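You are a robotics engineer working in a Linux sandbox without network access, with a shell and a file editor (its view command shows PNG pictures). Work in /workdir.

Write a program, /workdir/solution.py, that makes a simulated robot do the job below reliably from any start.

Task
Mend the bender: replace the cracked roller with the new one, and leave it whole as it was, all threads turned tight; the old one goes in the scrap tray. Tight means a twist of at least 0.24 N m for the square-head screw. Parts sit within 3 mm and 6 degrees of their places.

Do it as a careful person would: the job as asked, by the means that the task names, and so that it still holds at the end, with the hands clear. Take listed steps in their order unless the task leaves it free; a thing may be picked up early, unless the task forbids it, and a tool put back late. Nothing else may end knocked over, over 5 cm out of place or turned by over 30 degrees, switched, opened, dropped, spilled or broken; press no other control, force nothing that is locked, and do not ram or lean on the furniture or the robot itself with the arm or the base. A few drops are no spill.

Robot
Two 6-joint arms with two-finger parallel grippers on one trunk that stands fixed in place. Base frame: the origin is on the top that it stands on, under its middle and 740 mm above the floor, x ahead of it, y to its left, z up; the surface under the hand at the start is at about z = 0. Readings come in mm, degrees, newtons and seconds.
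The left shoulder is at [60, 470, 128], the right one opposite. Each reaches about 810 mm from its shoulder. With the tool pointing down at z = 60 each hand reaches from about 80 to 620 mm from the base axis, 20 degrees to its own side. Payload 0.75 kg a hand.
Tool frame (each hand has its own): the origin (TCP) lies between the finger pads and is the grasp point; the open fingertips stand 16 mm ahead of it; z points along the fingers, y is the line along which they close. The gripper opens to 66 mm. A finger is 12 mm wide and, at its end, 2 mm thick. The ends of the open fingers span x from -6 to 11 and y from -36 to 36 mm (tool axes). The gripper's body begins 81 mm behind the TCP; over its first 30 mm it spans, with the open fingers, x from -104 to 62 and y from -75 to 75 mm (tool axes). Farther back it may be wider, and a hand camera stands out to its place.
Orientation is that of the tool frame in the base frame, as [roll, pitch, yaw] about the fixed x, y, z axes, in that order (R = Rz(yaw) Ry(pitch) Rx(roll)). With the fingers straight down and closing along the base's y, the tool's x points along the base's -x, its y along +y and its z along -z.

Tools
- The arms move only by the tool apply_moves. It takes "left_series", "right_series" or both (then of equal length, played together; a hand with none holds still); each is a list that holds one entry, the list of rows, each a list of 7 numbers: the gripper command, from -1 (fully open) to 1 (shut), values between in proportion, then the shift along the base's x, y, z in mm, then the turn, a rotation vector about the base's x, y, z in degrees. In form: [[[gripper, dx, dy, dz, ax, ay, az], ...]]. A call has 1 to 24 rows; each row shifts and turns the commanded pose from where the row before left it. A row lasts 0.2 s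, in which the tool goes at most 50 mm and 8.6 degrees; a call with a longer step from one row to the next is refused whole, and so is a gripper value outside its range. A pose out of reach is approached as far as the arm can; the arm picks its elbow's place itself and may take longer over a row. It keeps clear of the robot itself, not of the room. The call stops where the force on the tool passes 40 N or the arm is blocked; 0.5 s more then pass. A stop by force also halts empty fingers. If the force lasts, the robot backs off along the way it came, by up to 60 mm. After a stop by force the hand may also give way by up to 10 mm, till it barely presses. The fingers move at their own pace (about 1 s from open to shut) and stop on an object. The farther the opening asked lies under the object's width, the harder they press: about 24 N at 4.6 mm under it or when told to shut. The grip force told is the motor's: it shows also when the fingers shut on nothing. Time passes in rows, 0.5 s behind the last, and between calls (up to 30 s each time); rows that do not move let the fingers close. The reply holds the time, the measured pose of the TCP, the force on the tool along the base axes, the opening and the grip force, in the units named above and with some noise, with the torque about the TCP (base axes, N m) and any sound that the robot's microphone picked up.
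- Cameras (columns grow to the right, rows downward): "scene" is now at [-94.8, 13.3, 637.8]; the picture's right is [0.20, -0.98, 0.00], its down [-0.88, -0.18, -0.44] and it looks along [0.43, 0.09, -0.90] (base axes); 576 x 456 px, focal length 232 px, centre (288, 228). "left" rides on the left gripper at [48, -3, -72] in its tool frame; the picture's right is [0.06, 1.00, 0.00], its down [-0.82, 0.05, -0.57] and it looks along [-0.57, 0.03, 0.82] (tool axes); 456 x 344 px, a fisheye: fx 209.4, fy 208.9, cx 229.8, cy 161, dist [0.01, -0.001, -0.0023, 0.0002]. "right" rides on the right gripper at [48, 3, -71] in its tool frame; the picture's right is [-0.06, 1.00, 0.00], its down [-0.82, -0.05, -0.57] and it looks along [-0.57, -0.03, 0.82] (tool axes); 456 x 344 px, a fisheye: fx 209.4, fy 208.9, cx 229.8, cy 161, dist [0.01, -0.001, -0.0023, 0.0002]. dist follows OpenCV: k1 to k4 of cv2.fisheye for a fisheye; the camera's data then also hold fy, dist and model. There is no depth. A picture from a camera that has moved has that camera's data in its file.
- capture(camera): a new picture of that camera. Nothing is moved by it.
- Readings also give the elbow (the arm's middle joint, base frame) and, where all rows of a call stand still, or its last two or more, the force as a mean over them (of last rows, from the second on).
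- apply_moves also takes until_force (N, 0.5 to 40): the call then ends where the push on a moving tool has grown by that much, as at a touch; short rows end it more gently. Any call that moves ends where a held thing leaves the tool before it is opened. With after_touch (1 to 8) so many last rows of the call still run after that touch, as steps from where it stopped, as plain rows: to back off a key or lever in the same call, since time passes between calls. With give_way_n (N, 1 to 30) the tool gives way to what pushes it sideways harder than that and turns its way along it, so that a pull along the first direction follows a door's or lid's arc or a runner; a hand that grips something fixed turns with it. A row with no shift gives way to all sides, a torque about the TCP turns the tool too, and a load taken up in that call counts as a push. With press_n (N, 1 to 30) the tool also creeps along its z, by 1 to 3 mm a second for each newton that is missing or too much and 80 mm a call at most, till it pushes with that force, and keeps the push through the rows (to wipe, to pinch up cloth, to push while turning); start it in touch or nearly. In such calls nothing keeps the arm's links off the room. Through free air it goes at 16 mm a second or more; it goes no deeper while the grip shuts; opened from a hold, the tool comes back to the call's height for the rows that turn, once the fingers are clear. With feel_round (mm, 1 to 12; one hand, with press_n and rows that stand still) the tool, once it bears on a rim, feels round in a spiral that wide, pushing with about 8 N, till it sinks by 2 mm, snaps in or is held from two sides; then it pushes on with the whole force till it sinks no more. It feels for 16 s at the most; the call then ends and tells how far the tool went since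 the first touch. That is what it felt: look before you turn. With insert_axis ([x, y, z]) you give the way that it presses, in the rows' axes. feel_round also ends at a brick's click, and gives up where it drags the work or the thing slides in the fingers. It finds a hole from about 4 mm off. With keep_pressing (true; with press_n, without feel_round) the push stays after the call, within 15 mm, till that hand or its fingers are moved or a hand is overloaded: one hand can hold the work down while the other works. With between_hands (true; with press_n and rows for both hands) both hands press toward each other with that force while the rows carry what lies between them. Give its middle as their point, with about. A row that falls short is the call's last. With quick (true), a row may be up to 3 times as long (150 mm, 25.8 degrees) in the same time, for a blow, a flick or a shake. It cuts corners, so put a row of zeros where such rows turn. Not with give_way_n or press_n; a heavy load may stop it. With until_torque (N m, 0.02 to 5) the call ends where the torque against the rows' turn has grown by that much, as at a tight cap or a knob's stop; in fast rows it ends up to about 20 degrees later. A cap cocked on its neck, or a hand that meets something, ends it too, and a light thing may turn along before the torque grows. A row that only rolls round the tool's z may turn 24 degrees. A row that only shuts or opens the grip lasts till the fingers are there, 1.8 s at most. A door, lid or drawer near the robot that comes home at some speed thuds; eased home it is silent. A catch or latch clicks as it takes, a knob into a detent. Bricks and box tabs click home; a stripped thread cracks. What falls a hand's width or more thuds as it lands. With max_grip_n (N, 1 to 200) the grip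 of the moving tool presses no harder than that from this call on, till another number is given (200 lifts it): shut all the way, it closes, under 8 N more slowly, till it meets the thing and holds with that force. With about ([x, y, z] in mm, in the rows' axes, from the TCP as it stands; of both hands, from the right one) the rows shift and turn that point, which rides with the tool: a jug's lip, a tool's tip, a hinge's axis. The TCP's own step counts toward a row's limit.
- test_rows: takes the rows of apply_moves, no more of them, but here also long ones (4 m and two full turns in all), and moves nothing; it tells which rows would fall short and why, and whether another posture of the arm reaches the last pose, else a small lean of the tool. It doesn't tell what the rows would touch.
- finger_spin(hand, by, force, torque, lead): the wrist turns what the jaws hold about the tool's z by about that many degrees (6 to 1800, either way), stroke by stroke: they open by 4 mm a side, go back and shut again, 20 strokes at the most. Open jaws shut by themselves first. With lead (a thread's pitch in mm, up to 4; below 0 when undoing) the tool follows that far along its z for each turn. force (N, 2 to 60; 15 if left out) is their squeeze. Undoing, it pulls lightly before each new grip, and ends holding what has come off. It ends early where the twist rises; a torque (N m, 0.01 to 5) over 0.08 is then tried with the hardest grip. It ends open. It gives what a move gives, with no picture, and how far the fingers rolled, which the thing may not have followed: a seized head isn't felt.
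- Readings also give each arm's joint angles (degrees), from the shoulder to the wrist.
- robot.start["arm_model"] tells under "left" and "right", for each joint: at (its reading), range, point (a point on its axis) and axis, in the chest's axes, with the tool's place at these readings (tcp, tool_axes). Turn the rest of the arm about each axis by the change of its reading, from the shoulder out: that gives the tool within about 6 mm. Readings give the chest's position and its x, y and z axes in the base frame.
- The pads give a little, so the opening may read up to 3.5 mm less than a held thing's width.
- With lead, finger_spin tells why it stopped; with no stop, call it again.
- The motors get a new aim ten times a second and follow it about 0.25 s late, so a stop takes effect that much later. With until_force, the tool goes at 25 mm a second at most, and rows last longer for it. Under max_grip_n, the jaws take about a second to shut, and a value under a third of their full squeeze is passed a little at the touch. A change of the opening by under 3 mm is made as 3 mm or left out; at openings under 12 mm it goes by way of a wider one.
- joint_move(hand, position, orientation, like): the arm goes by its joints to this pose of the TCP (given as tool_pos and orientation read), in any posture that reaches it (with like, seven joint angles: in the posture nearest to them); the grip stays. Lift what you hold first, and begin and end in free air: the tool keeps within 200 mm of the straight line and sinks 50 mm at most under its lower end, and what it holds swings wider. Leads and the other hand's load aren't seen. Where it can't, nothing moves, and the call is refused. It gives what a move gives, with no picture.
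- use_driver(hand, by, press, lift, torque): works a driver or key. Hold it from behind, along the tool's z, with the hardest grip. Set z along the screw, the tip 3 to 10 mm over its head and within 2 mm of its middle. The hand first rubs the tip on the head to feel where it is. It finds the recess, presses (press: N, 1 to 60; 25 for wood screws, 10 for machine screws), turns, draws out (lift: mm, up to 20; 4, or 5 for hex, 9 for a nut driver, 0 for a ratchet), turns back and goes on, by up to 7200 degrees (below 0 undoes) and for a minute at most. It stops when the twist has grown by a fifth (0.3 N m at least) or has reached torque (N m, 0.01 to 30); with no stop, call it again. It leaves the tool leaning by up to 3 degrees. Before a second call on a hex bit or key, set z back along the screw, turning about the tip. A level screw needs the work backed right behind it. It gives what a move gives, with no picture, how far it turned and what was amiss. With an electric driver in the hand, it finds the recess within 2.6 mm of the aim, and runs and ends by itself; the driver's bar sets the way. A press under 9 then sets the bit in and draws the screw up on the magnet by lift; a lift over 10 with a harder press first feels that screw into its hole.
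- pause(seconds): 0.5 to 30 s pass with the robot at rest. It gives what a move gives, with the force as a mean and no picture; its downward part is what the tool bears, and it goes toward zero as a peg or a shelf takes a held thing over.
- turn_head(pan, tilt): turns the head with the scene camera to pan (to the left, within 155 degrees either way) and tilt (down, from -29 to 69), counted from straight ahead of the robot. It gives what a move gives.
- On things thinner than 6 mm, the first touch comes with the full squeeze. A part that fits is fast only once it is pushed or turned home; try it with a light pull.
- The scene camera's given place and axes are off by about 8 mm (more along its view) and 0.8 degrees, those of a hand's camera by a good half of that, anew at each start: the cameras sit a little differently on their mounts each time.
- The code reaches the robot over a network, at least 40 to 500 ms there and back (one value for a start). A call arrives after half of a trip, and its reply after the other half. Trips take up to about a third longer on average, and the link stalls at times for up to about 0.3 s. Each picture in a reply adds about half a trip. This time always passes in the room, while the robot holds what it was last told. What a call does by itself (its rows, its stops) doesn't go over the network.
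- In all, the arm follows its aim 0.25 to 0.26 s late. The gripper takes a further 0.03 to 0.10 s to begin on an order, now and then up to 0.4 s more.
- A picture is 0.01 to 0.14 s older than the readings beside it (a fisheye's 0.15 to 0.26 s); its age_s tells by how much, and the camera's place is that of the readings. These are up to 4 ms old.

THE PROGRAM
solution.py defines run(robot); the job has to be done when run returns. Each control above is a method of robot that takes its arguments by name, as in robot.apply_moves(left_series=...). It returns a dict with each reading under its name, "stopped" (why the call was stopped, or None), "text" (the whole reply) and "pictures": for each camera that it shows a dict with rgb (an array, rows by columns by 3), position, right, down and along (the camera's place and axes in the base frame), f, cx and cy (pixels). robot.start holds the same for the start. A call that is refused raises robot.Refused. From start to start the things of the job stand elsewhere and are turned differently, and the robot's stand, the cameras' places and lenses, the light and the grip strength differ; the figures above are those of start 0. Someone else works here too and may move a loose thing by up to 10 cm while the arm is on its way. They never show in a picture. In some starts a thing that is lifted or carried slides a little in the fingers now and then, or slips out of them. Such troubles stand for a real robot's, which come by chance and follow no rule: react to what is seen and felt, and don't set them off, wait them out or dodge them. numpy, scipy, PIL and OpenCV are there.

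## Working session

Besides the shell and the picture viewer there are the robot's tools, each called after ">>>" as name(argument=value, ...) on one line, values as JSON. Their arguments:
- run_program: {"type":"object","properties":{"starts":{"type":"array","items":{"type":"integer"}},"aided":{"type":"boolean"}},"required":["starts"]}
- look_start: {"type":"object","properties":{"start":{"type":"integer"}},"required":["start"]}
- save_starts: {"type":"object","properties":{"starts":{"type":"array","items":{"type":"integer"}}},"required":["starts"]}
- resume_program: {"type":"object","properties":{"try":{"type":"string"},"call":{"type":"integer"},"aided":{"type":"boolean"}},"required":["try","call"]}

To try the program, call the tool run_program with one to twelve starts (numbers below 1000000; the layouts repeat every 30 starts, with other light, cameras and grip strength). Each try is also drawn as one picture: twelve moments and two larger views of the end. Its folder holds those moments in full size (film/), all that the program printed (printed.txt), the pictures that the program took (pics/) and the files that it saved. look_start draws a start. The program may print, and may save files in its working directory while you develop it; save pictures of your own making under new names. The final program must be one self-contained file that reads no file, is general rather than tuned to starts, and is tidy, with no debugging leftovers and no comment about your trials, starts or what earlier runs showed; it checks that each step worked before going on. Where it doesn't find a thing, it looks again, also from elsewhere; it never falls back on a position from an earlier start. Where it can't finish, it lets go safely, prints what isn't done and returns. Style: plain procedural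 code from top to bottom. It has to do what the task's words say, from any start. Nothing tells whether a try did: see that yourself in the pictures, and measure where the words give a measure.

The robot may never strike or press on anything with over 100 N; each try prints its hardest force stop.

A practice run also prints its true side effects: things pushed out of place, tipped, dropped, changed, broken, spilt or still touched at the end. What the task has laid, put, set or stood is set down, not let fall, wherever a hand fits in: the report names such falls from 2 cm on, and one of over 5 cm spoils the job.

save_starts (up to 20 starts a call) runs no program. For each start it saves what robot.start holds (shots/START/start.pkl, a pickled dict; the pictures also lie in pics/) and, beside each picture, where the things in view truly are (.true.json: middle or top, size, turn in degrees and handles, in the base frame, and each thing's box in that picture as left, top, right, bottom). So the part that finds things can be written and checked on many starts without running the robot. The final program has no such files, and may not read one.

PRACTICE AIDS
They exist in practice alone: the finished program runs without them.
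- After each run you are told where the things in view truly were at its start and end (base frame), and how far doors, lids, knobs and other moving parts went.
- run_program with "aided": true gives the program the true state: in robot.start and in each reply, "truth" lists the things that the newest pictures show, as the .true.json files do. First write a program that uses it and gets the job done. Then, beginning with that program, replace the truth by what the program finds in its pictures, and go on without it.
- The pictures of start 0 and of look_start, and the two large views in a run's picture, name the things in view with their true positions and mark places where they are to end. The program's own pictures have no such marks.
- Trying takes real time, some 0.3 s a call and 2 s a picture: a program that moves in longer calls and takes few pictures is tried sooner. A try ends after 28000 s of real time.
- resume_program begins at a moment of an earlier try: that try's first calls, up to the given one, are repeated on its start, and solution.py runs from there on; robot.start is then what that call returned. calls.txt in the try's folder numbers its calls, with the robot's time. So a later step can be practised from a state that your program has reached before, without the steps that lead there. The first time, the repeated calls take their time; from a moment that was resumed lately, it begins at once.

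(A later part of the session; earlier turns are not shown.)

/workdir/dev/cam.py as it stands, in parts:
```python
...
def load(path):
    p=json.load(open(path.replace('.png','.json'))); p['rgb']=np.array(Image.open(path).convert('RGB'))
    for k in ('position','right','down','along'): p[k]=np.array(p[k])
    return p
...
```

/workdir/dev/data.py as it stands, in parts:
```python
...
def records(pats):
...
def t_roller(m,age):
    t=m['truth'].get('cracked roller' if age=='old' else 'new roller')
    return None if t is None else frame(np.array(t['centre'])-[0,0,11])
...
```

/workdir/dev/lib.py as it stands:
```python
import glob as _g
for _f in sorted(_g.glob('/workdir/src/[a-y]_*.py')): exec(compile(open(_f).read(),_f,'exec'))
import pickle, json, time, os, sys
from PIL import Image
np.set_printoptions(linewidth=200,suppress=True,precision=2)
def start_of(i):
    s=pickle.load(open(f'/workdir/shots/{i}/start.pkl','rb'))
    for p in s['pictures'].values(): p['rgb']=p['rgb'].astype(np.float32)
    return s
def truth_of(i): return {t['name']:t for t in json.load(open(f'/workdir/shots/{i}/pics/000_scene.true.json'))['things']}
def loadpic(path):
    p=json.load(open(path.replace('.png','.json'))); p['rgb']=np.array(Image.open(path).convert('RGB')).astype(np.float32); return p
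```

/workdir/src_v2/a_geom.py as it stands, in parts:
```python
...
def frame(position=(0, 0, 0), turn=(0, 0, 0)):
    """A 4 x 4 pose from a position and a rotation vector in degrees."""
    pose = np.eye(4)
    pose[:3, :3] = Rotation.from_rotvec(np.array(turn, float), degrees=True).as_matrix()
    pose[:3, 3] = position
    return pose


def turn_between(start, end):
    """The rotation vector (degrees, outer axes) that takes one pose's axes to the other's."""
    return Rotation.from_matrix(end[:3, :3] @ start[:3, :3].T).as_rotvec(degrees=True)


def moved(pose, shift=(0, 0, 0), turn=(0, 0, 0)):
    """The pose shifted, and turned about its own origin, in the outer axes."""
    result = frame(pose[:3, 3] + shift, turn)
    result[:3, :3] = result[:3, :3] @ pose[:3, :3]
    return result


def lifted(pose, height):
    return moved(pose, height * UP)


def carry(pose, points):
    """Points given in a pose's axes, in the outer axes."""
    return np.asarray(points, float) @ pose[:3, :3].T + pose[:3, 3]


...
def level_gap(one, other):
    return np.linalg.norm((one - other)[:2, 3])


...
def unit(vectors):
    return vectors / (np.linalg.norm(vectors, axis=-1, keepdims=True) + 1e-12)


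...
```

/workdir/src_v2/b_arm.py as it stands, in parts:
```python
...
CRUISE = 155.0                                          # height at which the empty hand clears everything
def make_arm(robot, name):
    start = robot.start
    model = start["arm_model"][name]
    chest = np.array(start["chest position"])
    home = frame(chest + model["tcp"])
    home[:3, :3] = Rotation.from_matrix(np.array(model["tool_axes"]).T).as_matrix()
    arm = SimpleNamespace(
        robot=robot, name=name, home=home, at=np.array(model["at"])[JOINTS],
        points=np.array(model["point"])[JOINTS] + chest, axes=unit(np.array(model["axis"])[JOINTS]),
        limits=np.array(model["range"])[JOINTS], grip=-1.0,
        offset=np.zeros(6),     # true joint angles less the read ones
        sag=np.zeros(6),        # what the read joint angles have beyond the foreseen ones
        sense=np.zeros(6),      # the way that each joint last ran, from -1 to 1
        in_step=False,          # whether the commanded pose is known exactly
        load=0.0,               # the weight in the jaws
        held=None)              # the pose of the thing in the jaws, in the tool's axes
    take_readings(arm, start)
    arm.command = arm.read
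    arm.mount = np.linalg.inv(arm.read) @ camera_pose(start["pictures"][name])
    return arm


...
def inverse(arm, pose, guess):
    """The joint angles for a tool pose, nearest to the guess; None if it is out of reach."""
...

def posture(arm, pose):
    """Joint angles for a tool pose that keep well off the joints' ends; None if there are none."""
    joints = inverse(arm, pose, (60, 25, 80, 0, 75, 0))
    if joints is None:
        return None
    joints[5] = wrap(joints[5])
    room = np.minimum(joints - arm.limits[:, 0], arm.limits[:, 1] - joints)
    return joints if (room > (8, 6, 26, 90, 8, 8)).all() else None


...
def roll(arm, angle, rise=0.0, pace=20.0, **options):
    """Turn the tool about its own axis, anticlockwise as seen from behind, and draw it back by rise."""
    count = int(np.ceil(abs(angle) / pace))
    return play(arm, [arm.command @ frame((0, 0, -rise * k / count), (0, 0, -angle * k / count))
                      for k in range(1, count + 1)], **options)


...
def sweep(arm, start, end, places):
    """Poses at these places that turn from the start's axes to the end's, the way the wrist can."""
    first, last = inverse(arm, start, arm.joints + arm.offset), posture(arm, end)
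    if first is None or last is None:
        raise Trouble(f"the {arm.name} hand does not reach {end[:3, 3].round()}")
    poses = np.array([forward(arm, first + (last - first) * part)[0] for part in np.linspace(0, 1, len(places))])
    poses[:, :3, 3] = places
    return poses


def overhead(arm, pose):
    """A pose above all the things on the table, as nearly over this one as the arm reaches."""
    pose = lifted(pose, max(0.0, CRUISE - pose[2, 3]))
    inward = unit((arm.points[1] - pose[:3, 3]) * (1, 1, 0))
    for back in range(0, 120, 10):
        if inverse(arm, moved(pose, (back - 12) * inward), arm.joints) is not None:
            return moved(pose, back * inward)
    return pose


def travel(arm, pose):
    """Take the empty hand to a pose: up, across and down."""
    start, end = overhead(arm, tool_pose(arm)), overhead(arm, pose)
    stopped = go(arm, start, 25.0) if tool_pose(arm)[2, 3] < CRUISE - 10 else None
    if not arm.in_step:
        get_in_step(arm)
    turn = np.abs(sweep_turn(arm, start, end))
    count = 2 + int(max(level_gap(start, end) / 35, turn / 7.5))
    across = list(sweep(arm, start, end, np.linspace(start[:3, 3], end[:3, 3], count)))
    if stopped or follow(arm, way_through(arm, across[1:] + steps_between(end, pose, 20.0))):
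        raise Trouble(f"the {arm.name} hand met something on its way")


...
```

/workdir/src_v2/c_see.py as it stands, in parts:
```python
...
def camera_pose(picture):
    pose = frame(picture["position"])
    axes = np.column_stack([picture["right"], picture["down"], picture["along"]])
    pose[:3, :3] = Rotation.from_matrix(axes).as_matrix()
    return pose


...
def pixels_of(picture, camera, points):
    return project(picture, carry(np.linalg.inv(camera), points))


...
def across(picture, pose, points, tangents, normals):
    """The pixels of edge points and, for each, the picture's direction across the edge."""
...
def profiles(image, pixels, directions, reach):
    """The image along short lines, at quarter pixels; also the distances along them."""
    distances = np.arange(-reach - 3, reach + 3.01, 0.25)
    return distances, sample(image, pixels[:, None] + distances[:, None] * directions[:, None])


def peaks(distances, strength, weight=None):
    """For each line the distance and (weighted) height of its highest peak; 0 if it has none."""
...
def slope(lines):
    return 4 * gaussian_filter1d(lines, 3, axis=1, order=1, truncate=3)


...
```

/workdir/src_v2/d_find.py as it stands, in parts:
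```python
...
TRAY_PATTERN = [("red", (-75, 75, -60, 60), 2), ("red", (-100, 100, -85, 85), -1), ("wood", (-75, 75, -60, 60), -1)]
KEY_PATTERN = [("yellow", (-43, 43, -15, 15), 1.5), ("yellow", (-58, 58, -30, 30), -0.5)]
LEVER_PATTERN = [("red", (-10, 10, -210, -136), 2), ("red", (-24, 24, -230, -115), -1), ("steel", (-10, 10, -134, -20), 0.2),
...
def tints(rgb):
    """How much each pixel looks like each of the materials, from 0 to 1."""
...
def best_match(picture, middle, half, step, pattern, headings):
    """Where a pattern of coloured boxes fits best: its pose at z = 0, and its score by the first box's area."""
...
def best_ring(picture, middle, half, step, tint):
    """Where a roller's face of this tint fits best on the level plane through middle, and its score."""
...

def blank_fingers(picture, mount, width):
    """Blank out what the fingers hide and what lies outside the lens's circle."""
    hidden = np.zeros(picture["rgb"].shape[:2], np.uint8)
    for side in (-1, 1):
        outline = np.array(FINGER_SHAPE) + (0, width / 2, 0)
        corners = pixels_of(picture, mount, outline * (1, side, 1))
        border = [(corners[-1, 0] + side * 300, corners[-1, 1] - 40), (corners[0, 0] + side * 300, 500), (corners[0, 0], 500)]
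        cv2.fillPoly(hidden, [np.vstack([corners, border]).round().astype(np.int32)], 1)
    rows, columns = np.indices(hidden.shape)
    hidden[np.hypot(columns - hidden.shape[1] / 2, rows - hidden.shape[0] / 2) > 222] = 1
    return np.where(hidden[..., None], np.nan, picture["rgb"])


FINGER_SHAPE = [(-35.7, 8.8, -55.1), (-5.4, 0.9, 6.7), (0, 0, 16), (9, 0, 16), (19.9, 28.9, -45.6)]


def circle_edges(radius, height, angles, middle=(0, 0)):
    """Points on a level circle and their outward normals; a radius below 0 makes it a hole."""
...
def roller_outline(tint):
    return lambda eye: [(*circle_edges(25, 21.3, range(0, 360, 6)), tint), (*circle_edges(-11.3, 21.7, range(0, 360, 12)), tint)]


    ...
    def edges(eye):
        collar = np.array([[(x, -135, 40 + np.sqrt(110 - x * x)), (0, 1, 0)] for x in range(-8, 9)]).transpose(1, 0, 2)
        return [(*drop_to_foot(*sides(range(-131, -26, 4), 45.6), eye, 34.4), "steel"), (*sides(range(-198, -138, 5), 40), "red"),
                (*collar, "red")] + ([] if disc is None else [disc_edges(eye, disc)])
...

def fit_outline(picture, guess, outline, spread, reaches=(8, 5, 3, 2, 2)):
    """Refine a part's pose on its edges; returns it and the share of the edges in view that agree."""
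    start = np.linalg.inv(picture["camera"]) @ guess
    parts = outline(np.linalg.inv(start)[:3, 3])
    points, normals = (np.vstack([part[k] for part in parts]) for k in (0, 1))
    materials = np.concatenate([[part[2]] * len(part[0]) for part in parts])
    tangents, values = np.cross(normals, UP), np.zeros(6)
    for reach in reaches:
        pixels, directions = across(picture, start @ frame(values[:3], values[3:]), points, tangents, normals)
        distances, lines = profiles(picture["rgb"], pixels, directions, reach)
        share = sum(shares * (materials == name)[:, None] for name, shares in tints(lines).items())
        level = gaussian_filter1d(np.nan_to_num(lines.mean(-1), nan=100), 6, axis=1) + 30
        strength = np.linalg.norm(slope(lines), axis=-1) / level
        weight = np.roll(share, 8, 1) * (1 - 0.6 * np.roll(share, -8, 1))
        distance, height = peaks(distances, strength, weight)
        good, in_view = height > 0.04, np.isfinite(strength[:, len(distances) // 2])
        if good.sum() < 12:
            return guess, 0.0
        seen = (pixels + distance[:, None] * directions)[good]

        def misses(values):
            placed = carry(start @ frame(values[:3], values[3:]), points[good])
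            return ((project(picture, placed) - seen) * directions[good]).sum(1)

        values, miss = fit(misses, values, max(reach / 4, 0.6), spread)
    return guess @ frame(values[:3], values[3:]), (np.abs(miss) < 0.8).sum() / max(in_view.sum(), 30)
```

```bash
cd /workdir && python - <<'E'
import json; print([(t['name'],t['size'],t.get('foot_top_z')) for t in json.load(open('/workdir/shots/3/pics/000_scene.true.json'))['things']])
s=open('src/d_find.py').read()
s=s[:s.index("def fit_outline")]+'''def find_edges(picture, pose, outline, reach):
    """The outline's points that show an edge nearby, those edges' pixels and directions, and how many points are in view."""
    in_camera = np.linalg.inv(picture["camera"]) @ pose
    parts = outline(np.linalg.inv(in_camera)[:3, 3])
    points, normals = (np.vstack([part[k] for part in parts]) for k in (0, 1))
    materials = np.concatenate([[part[2]] * len(part[0]) for part in parts])
    pixels, directions = across(picture, in_camera, points, np.cross(normals, UP), normals)
    distances, lines = profiles(picture["rgb"], pixels, directions, reach)
    share = sum(shares * (materials == name)[:, None] for name, shares in tints(lines).items())
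    level = gaussian_filter1d(np.nan_to_num(lines.mean(-1), nan=100), 6, axis=1) + 30
    strength = np.linalg.norm(slope(lines), axis=-1) / level
    distance, height = peaks(distances, strength, np.roll(share, 8, 1) * (1 - 0.6 * np.roll(share, -8, 1)))
    good, in_view = height > 0.04, np.isfinite(strength[:, len(distances) // 2])
    return points[good], (pixels + distance[:, None] * directions)[good], directions[good], in_view.sum()


def fit_outline(pictures, guess, outline, pivot, spread):
    """Refine a part's pose on its edges; returns it and the share of the edges in view that agree.

    The spread tells how far it may shift and turn about the pivot, in its own axes."""
    def pose_for(values):
        return guess @ frame(pivot + values[:3], values[3:]) @ frame(np.negative(pivot))

    def misses(values):
        pose = pose_for(values)
        return np.concatenate([((pixels_of(picture, picture["camera"], carry(pose, points)) - pixels) * directions).sum(1)
                               for picture, (points, pixels, directions, _) in zip(pictures, found)])

    values = np.zeros(6)
    for reach in (10, 7, 5, 3, 2, 2):
        found = [find_edges(picture, pose_for(values), outline, reach) for picture in pictures]
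        values, miss = fit(misses, values, max(reach / 4, 0.6), spread)
    return pose_for(values), (np.abs(miss) < 0.9).sum() / max(30, sum(edges[3] for edges in found))
'''
s=s.replace('''KEY_PATTERN''','''RUST_PATTERN = [("rust", (-21, 21, -21, 21), 1.5), ("rust", (-36, 36, -36, 36), -0.5)]
DISC_PATTERN = [("yellow", (-19, 19, -19, 19), 1)]
KEY_PATTERN''',1)
s=s.replace('''FINGER_SHAPE = [(-35.7, 8.8, -55.1), (-5.4, 0.9, 6.7), (0, 0, 16), (9, 0, 16), (19.9, 28.9, -45.6)]


''','').replace('''def blank_fingers''','''FINGER_SHAPE = [(-35.7, 8.8, -55.1), (-5.4, 0.9, 6.7), (0, 0, 16), (9, 0, 16), (19.9, 28.9, -45.6)]


def blank_fingers''')
open('src/d_find.py','w').write(s)

s=open('src/b_arm.py').read()
s=s.replace("""        in_step=False, ""","""        taught=False,           # whether the offsets have been measured
        in_step=False, """)
old=s[s.index("def overhead"):s.index("def travel")]
new='''def within_reach(arm, pose):
    """The pose, drawn toward the shoulder as far as the arm needs."""
    inward = unit((arm.points[1] - pose[:3, 3]) * (1, 1, 0))
    for back in range(0, 160, 5):
        if posture(arm, moved(pose, back * inward)) is not None:
            return moved(pose, back * inward)
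    return pose


def overhead(arm, pose):
    """A pose above all the things on the table, as nearly over this one as the arm reaches."""
    return within_reach(arm, lifted(pose, max(0.0, CRUISE - pose[2, 3])))


'''
s=s.replace(old,new)
s=s.replace("def posture(arm, pose):","def posture(arm, pose, bend=26):").replace("(8, 6, 26, 90, 8, 8)","(8, 6, bend, 90, 8, 3)")
s=s.replace("posture(arm, end)\n","posture(arm, end, 10)\n")
open('src/b_arm.py','w').write(s)
E
cat > dev/t_roll.py <<'E'
exec(open('/workdir/dev/data.py').read())
rng=np.random.default_rng(0); E={}
for m in records(['021*','022*']):
    st=m['stack']; p=m['p']
    if m['name']=='scene':
        b,s=best_match(p,(220,0,24),540,3,RUST_PATTERN,[0]); T=t_roller(m,'old'); r,sr=best_ring(p,(220,0,22),500,2,'steel'); N=t_roller(m,'new')
        if 'find_roller' in st: print(m['run'],m['call'],'old',T[:3,3],(b-T)[:2,3].round(),round(s,2),'new',N[:3,3],(r-N[:3,3])[:2].round(),round(sr,2))
        continue
    if not ('find_roller' in st or 'see_held_roller' in st): continue
    age='old' if 'scrap_old_roller' in st else 'new'; tint='rust' if age=='old' else 'steel'
    T=t_roller(m,age)
    if T is None or level_gap(T,m['tool'])>15 or (m['run']=='022_start1' and 105<m['call']<140): continue
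    held='see_held_roller' in st
    x,sc=best_ring(p,T[:3,3]+(*rng.normal(0,5 if held else 30,2),22+rng.normal(0,2)),50 if held else 110,1,tint); g=frame(x-22*UP)
    P,sh=fit_outline([p],g,roller_outline(tint),(0,0,22),[8,8,6,4,4,.01] if held else [8,8,6,1,1,.01])
    e=m['tool'][:3,:3].T@(carry(P,(0,0,11))-carry(T,(0,0,11))); tl=m['tool'][:3,:3].T@P[:3,2]*57.3
    E.setdefault((age,held,level_gap(T,m['bench'])<8),[]).append(np.r_[e,tl[:2],sh,sc])
for k,v in E.items(): print(k,len(v),np.mean(v,0),np.std(v,0),np.min(v,0)[-2:])
E
python dev/t_roll.py
```

```text
[('new roller', [50.0, 50.0, 22.0], [0.0, 22.0]), ('bending lever', [235.0, 44.0, 38.0], [13.0, 51.0]), ('cover disc', [38.0, 38.0, 8.0], [47.0, 55.0]), ('square-head screw', [18.0, 18.0, 29.0], [40.0, 69.0]), ('cracked roller', [50.0, 50.0, 22.0], [12.0, 34.0]), ('bender scrap', [144.0, 114.0], None), ('scrap tray', [150.0, 120.0, 35.0], [0.0, 35.0]), ('box key', [85.0, 24.0, 110.0], [8.0, 118.0]), ('key stand', [72.0, 72.0, 28.0], [0.0, 28.0]), ('leaflet', [420.0, 193.0, 265.0], [0.0, 265.0])]
021_start0 80 old [305.  45.  12.] [-1. 12.] 0.52 new [ 196. -192.    0.] [ 2. 10.] 0.94
021_start0 104 old [225. 262.   4.] [-5.  8.] 0.57 new [ 196. -192.    0.] [ 2. 10.] 0.95
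021_start0 112 old [225. 262.   4.] [-5.  8.] 0.64 new [ 196. -192.    0.] [ 2. 10.] 0.95
021_start0 149 old [225. 262.   4.] [-2. 11.] 0.79 new [305.  46.  12.] [11. 12.] 0.71
022_start1 74 old [205.  45.  12.] [6. 3.] 0.6 new [ 112. -249.    0.] [10. -5.] 0.94
022_start1 98 old [140. 222.   4.] [-4.  9.] 0.49 new [ 112. -249.    0.] [10. -3.] 0.96
022_start1 106 old [140. 222.   4.] [-4.  6.] 0.58 new [ 112. -249.    0.] [10. -3.] 0.96
022_start1 137 old [140. 222.   4.] [2. 3.] 0.74 new [205.  45.  12.] [13.  3.] 0.75
022_start3 74 old [305.  95.  12.] [ 17. -17.] 0.6 new [400. -41.   0.] [ 18. -21.] 0.9
022_start3 97 old [418. 271.   4.] [ 15. -22.] 0.72 new [400. -41.   0.] [ 18. -21.] 0.9
022_start3 105 old [418. 271.   4.] [ 18. -22.] 0.74 new [400. -41.   0.] [ 18. -21.] 0.9
022_start3 133 old [418. 271.   4.] [ 18. -22.] 0.76 new [190.  -1.   0.] [ 14. -17.] 0.88
022_start3 155 old [418. 271.   4.] [ 18. -22.] 0.75 new [190.  -1.   0.] [ 14. -17.] 0.89
022_start3 177 old [418. 271.   4.] [ 18. -22.] 0.75 new [190.   0.   0.] [ 16. -16.] 0.85
022_start3 205 old [418. 271.   4.] [ 18. -22.] 0.75 new [305.  95.  12.] [ 23. -17.] 0.71
022_start6 74 old [305.  45.  12.] [11.  3.] 0.61 new [  66. -100.    0.] [10.  4.] 0.9
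022_start6 98 old [435. 222.   4.] [10.  6.] 0.73 new [  66. -100.    0.] [10.  4.] 0.91
022_start6 106 old [435. 222.   4.] [10.  6.] 0.74 new [  66. -100.    0.] [10.  4.] 0.91
022_start6 134 old [435. 222.   4.] [10.  3.] 0.75 new [305.  45.  12.] [21.  5.] 0.79
022_start7 74 old [255.  -5.  12.] [-2. 17.] 0.61 new [ 134. -153.    0.] [ 4. 13.] 0.95
('old', False, np.True_) 8 [ 0.54 -0.05 -0.08 -0.37  0.28  0.85  0.79] [0.36 0.16 0.54 1.46 0.49 0.03 0.04] [0.81 0.73]
('old', True, np.True_) 4 [ 0.96 -0.07 -1.13  1.2  -0.08  0.8   0.36] [0.31 0.36 0.15 0.23 0.27 0.03 0.04] [0.75 0.3 ]
('old', True, np.False_) 4 [ 3.13  0.3  -1.38  1.24  0.02  0.74  0.53] [2.64 0.97 0.88 0.46 0.65 0.07 0.1 ] [0.67 0.46]
('old', False, np.False_) 8 [ 3.35 -1.05  0.41  0.09  0.05  0.7   0.71] [1.4  0.89 1.82 0.38 0.63 0.09 0.03] [0.59 0.67]
('new', False, np.False_) 12 [1.67 0.66 0.31 0.06 0.19 0.88 0.85] [0.35 1.25 1.4  0.75 0.63 0.04 0.07] [0.82 0.72]
('new', True, np.False_) 9 [ 1.8  -0.16 -0.23  0.55  0.71  0.77  0.59] [1.34 1.94 1.49 0.8  0.35 0.04 0.07] [0.71 0.48]
('new', True, np.True_) 12 [ 0.4   0.25 -1.25 -0.17  0.46  0.89  0.64] [0.24 0.33 0.39 0.91 0.51 0.05 0.04] [0.79 0.59]
('new', False, np.True_) 8 [ 0.55 -0.22 -1.11  0.08  0.6   0.9   0.8 ] [0.11 0.24 0.38 0.49 0.34 0.03 0.06] [0.87 0.73]
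```

```bash
cd /workdir && cat > dev/t_off.py <<'E'
exec(open('/workdir/dev/lib.py').read())
import glob
for r in ['020_start0']+[f'022_start{i}' for i in (1,3,6,7)]:
    d,_,_=pickle.load(open(f'runs/{r}/snap_old.pkl','rb'))
    M=pickle.load(open(f'runs/{r}/meta.pkl','rb'))
    for a in d['arms']:
        a=SimpleNamespace(**a); ms=[m for m in M if m['name']==a.name and m.get('n',0)>130 and level_gap(m['tool'],m['bench'])<100]
        for m in ms[:1]+ms[-1:]:
            p=m['pic']; read=camera_pose(p)
            s=start_of(int(r.split('start')[1])); a0=make_arm(SimpleNamespace(start=s),a.name); readtool=read@np.linalg.inv(a0.mount)
            j=posture(a0,readtool,0); jt=inverse(a0,m['tool'],j) if j is not None else None
            if jt is not None: print(r,a.name,m['call'],'off',(jt-j).round(1),'tcp',(m['tool']-readtool)[:3,3].round(1),'rot',turn_between(readtool,m['tool']).round(1))
E
python dev/t_off.py
```

```text
020_start0 left 11 off [-0.2  0.8 -1.6 -0.2  1.2  1. ] tcp [ 3.7 -0.7  1.6] rot [ 0.5 -0.   1.2]
020_start0 left 88 off [ 0.5 -0.8  1.  -1.4 -0.8  2.1] tcp [-0.4  1.5  2. ] rot [ 0.3 -1.5  1.3]
020_start0 right 60 off [-0.7 -1.6  2.3  1.9 -2.  -0.4] tcp [-1.4 -1.6  2.5] rot [ 2.1  1.  -0.5]
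020_start0 right 79 off [-0.5 -1.4  2.   1.8 -1.8 -0.2] tcp [-1.8 -0.6  1.9] rot [ 1.9  0.9 -0.4]
022_start1 left 11 off [ 2.1  1.2 -1.5 -4.6 -0.1  0.9] tcp [ 1.8 -7.4 -1.2] rot [ 1.  -4.4 -2.1]
022_start1 left 231 off [ 2.8 -0.1  0.7 -5.8 -2.5  2.1] tcp [-0.6 -5.4 -3.2] rot [ 0.1 -5.8 -2.4]
022_start1 right 54 off [ 0.  -2.3  2.8  2.4 -3.7 -3.7] tcp [-7.5  3.1  4.5] rot [3.7 1.1 3.1]
022_start1 right 54 off [ 0.  -2.3  2.8  2.4 -3.7 -3.7] tcp [-7.5  3.1  4.5] rot [3.7 1.1 3.1]
022_start3 left 11 off [-2.5 -0.9  0.6  5.9  0.  -2.5] tcp [-1.7  1.3  5. ] rot [-3.6  4.6  1.2]
022_start3 left 275 off [-1.7 -1.5  1.5  5.3 -0.9 -1.6] tcp [-5.7  0.7  4.1] rot [-3.5  3.8  1.8]
022_start6 left 11 off [ 0.9  0.6 -1.2 -1.9  0.  -0.5] tcp [ 1.2 -4.9  0.9] rot [ 0.5 -1.9 -1.7]
022_start6 left 255 off [ 1.5 -0.2  0.2 -2.7 -1.2  0.2] tcp [-1.3 -4.5  0.6] rot [ 0.3 -2.9 -1.8]
022_start6 right 54 off [ 0.9 -0.6  1.2 -2.  -1.3 -2. ] tcp [-1.1  0.4 -0.6] rot [-0.3 -2.1  3.1]
022_start6 right 181 off [ 0.8 -0.5  1.2 -1.8 -1.3 -2.3] tcp [-0.7  0.1 -1.7] rot [-0.3 -1.8  3.2]
022_start7 right 10 off [-0.9 -0.  -0.3  1.7  1.4  2.4] tcp [ 0.4 -4.1  2. ] rot [-0.4  2.  -3.4]
022_start7 right 10 off [-0.9 -0.  -0.3  1.7  1.4  2.4] tcp [ 0.4 -4.1  2. ] rot [-0.4  2.  -3.4]
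```

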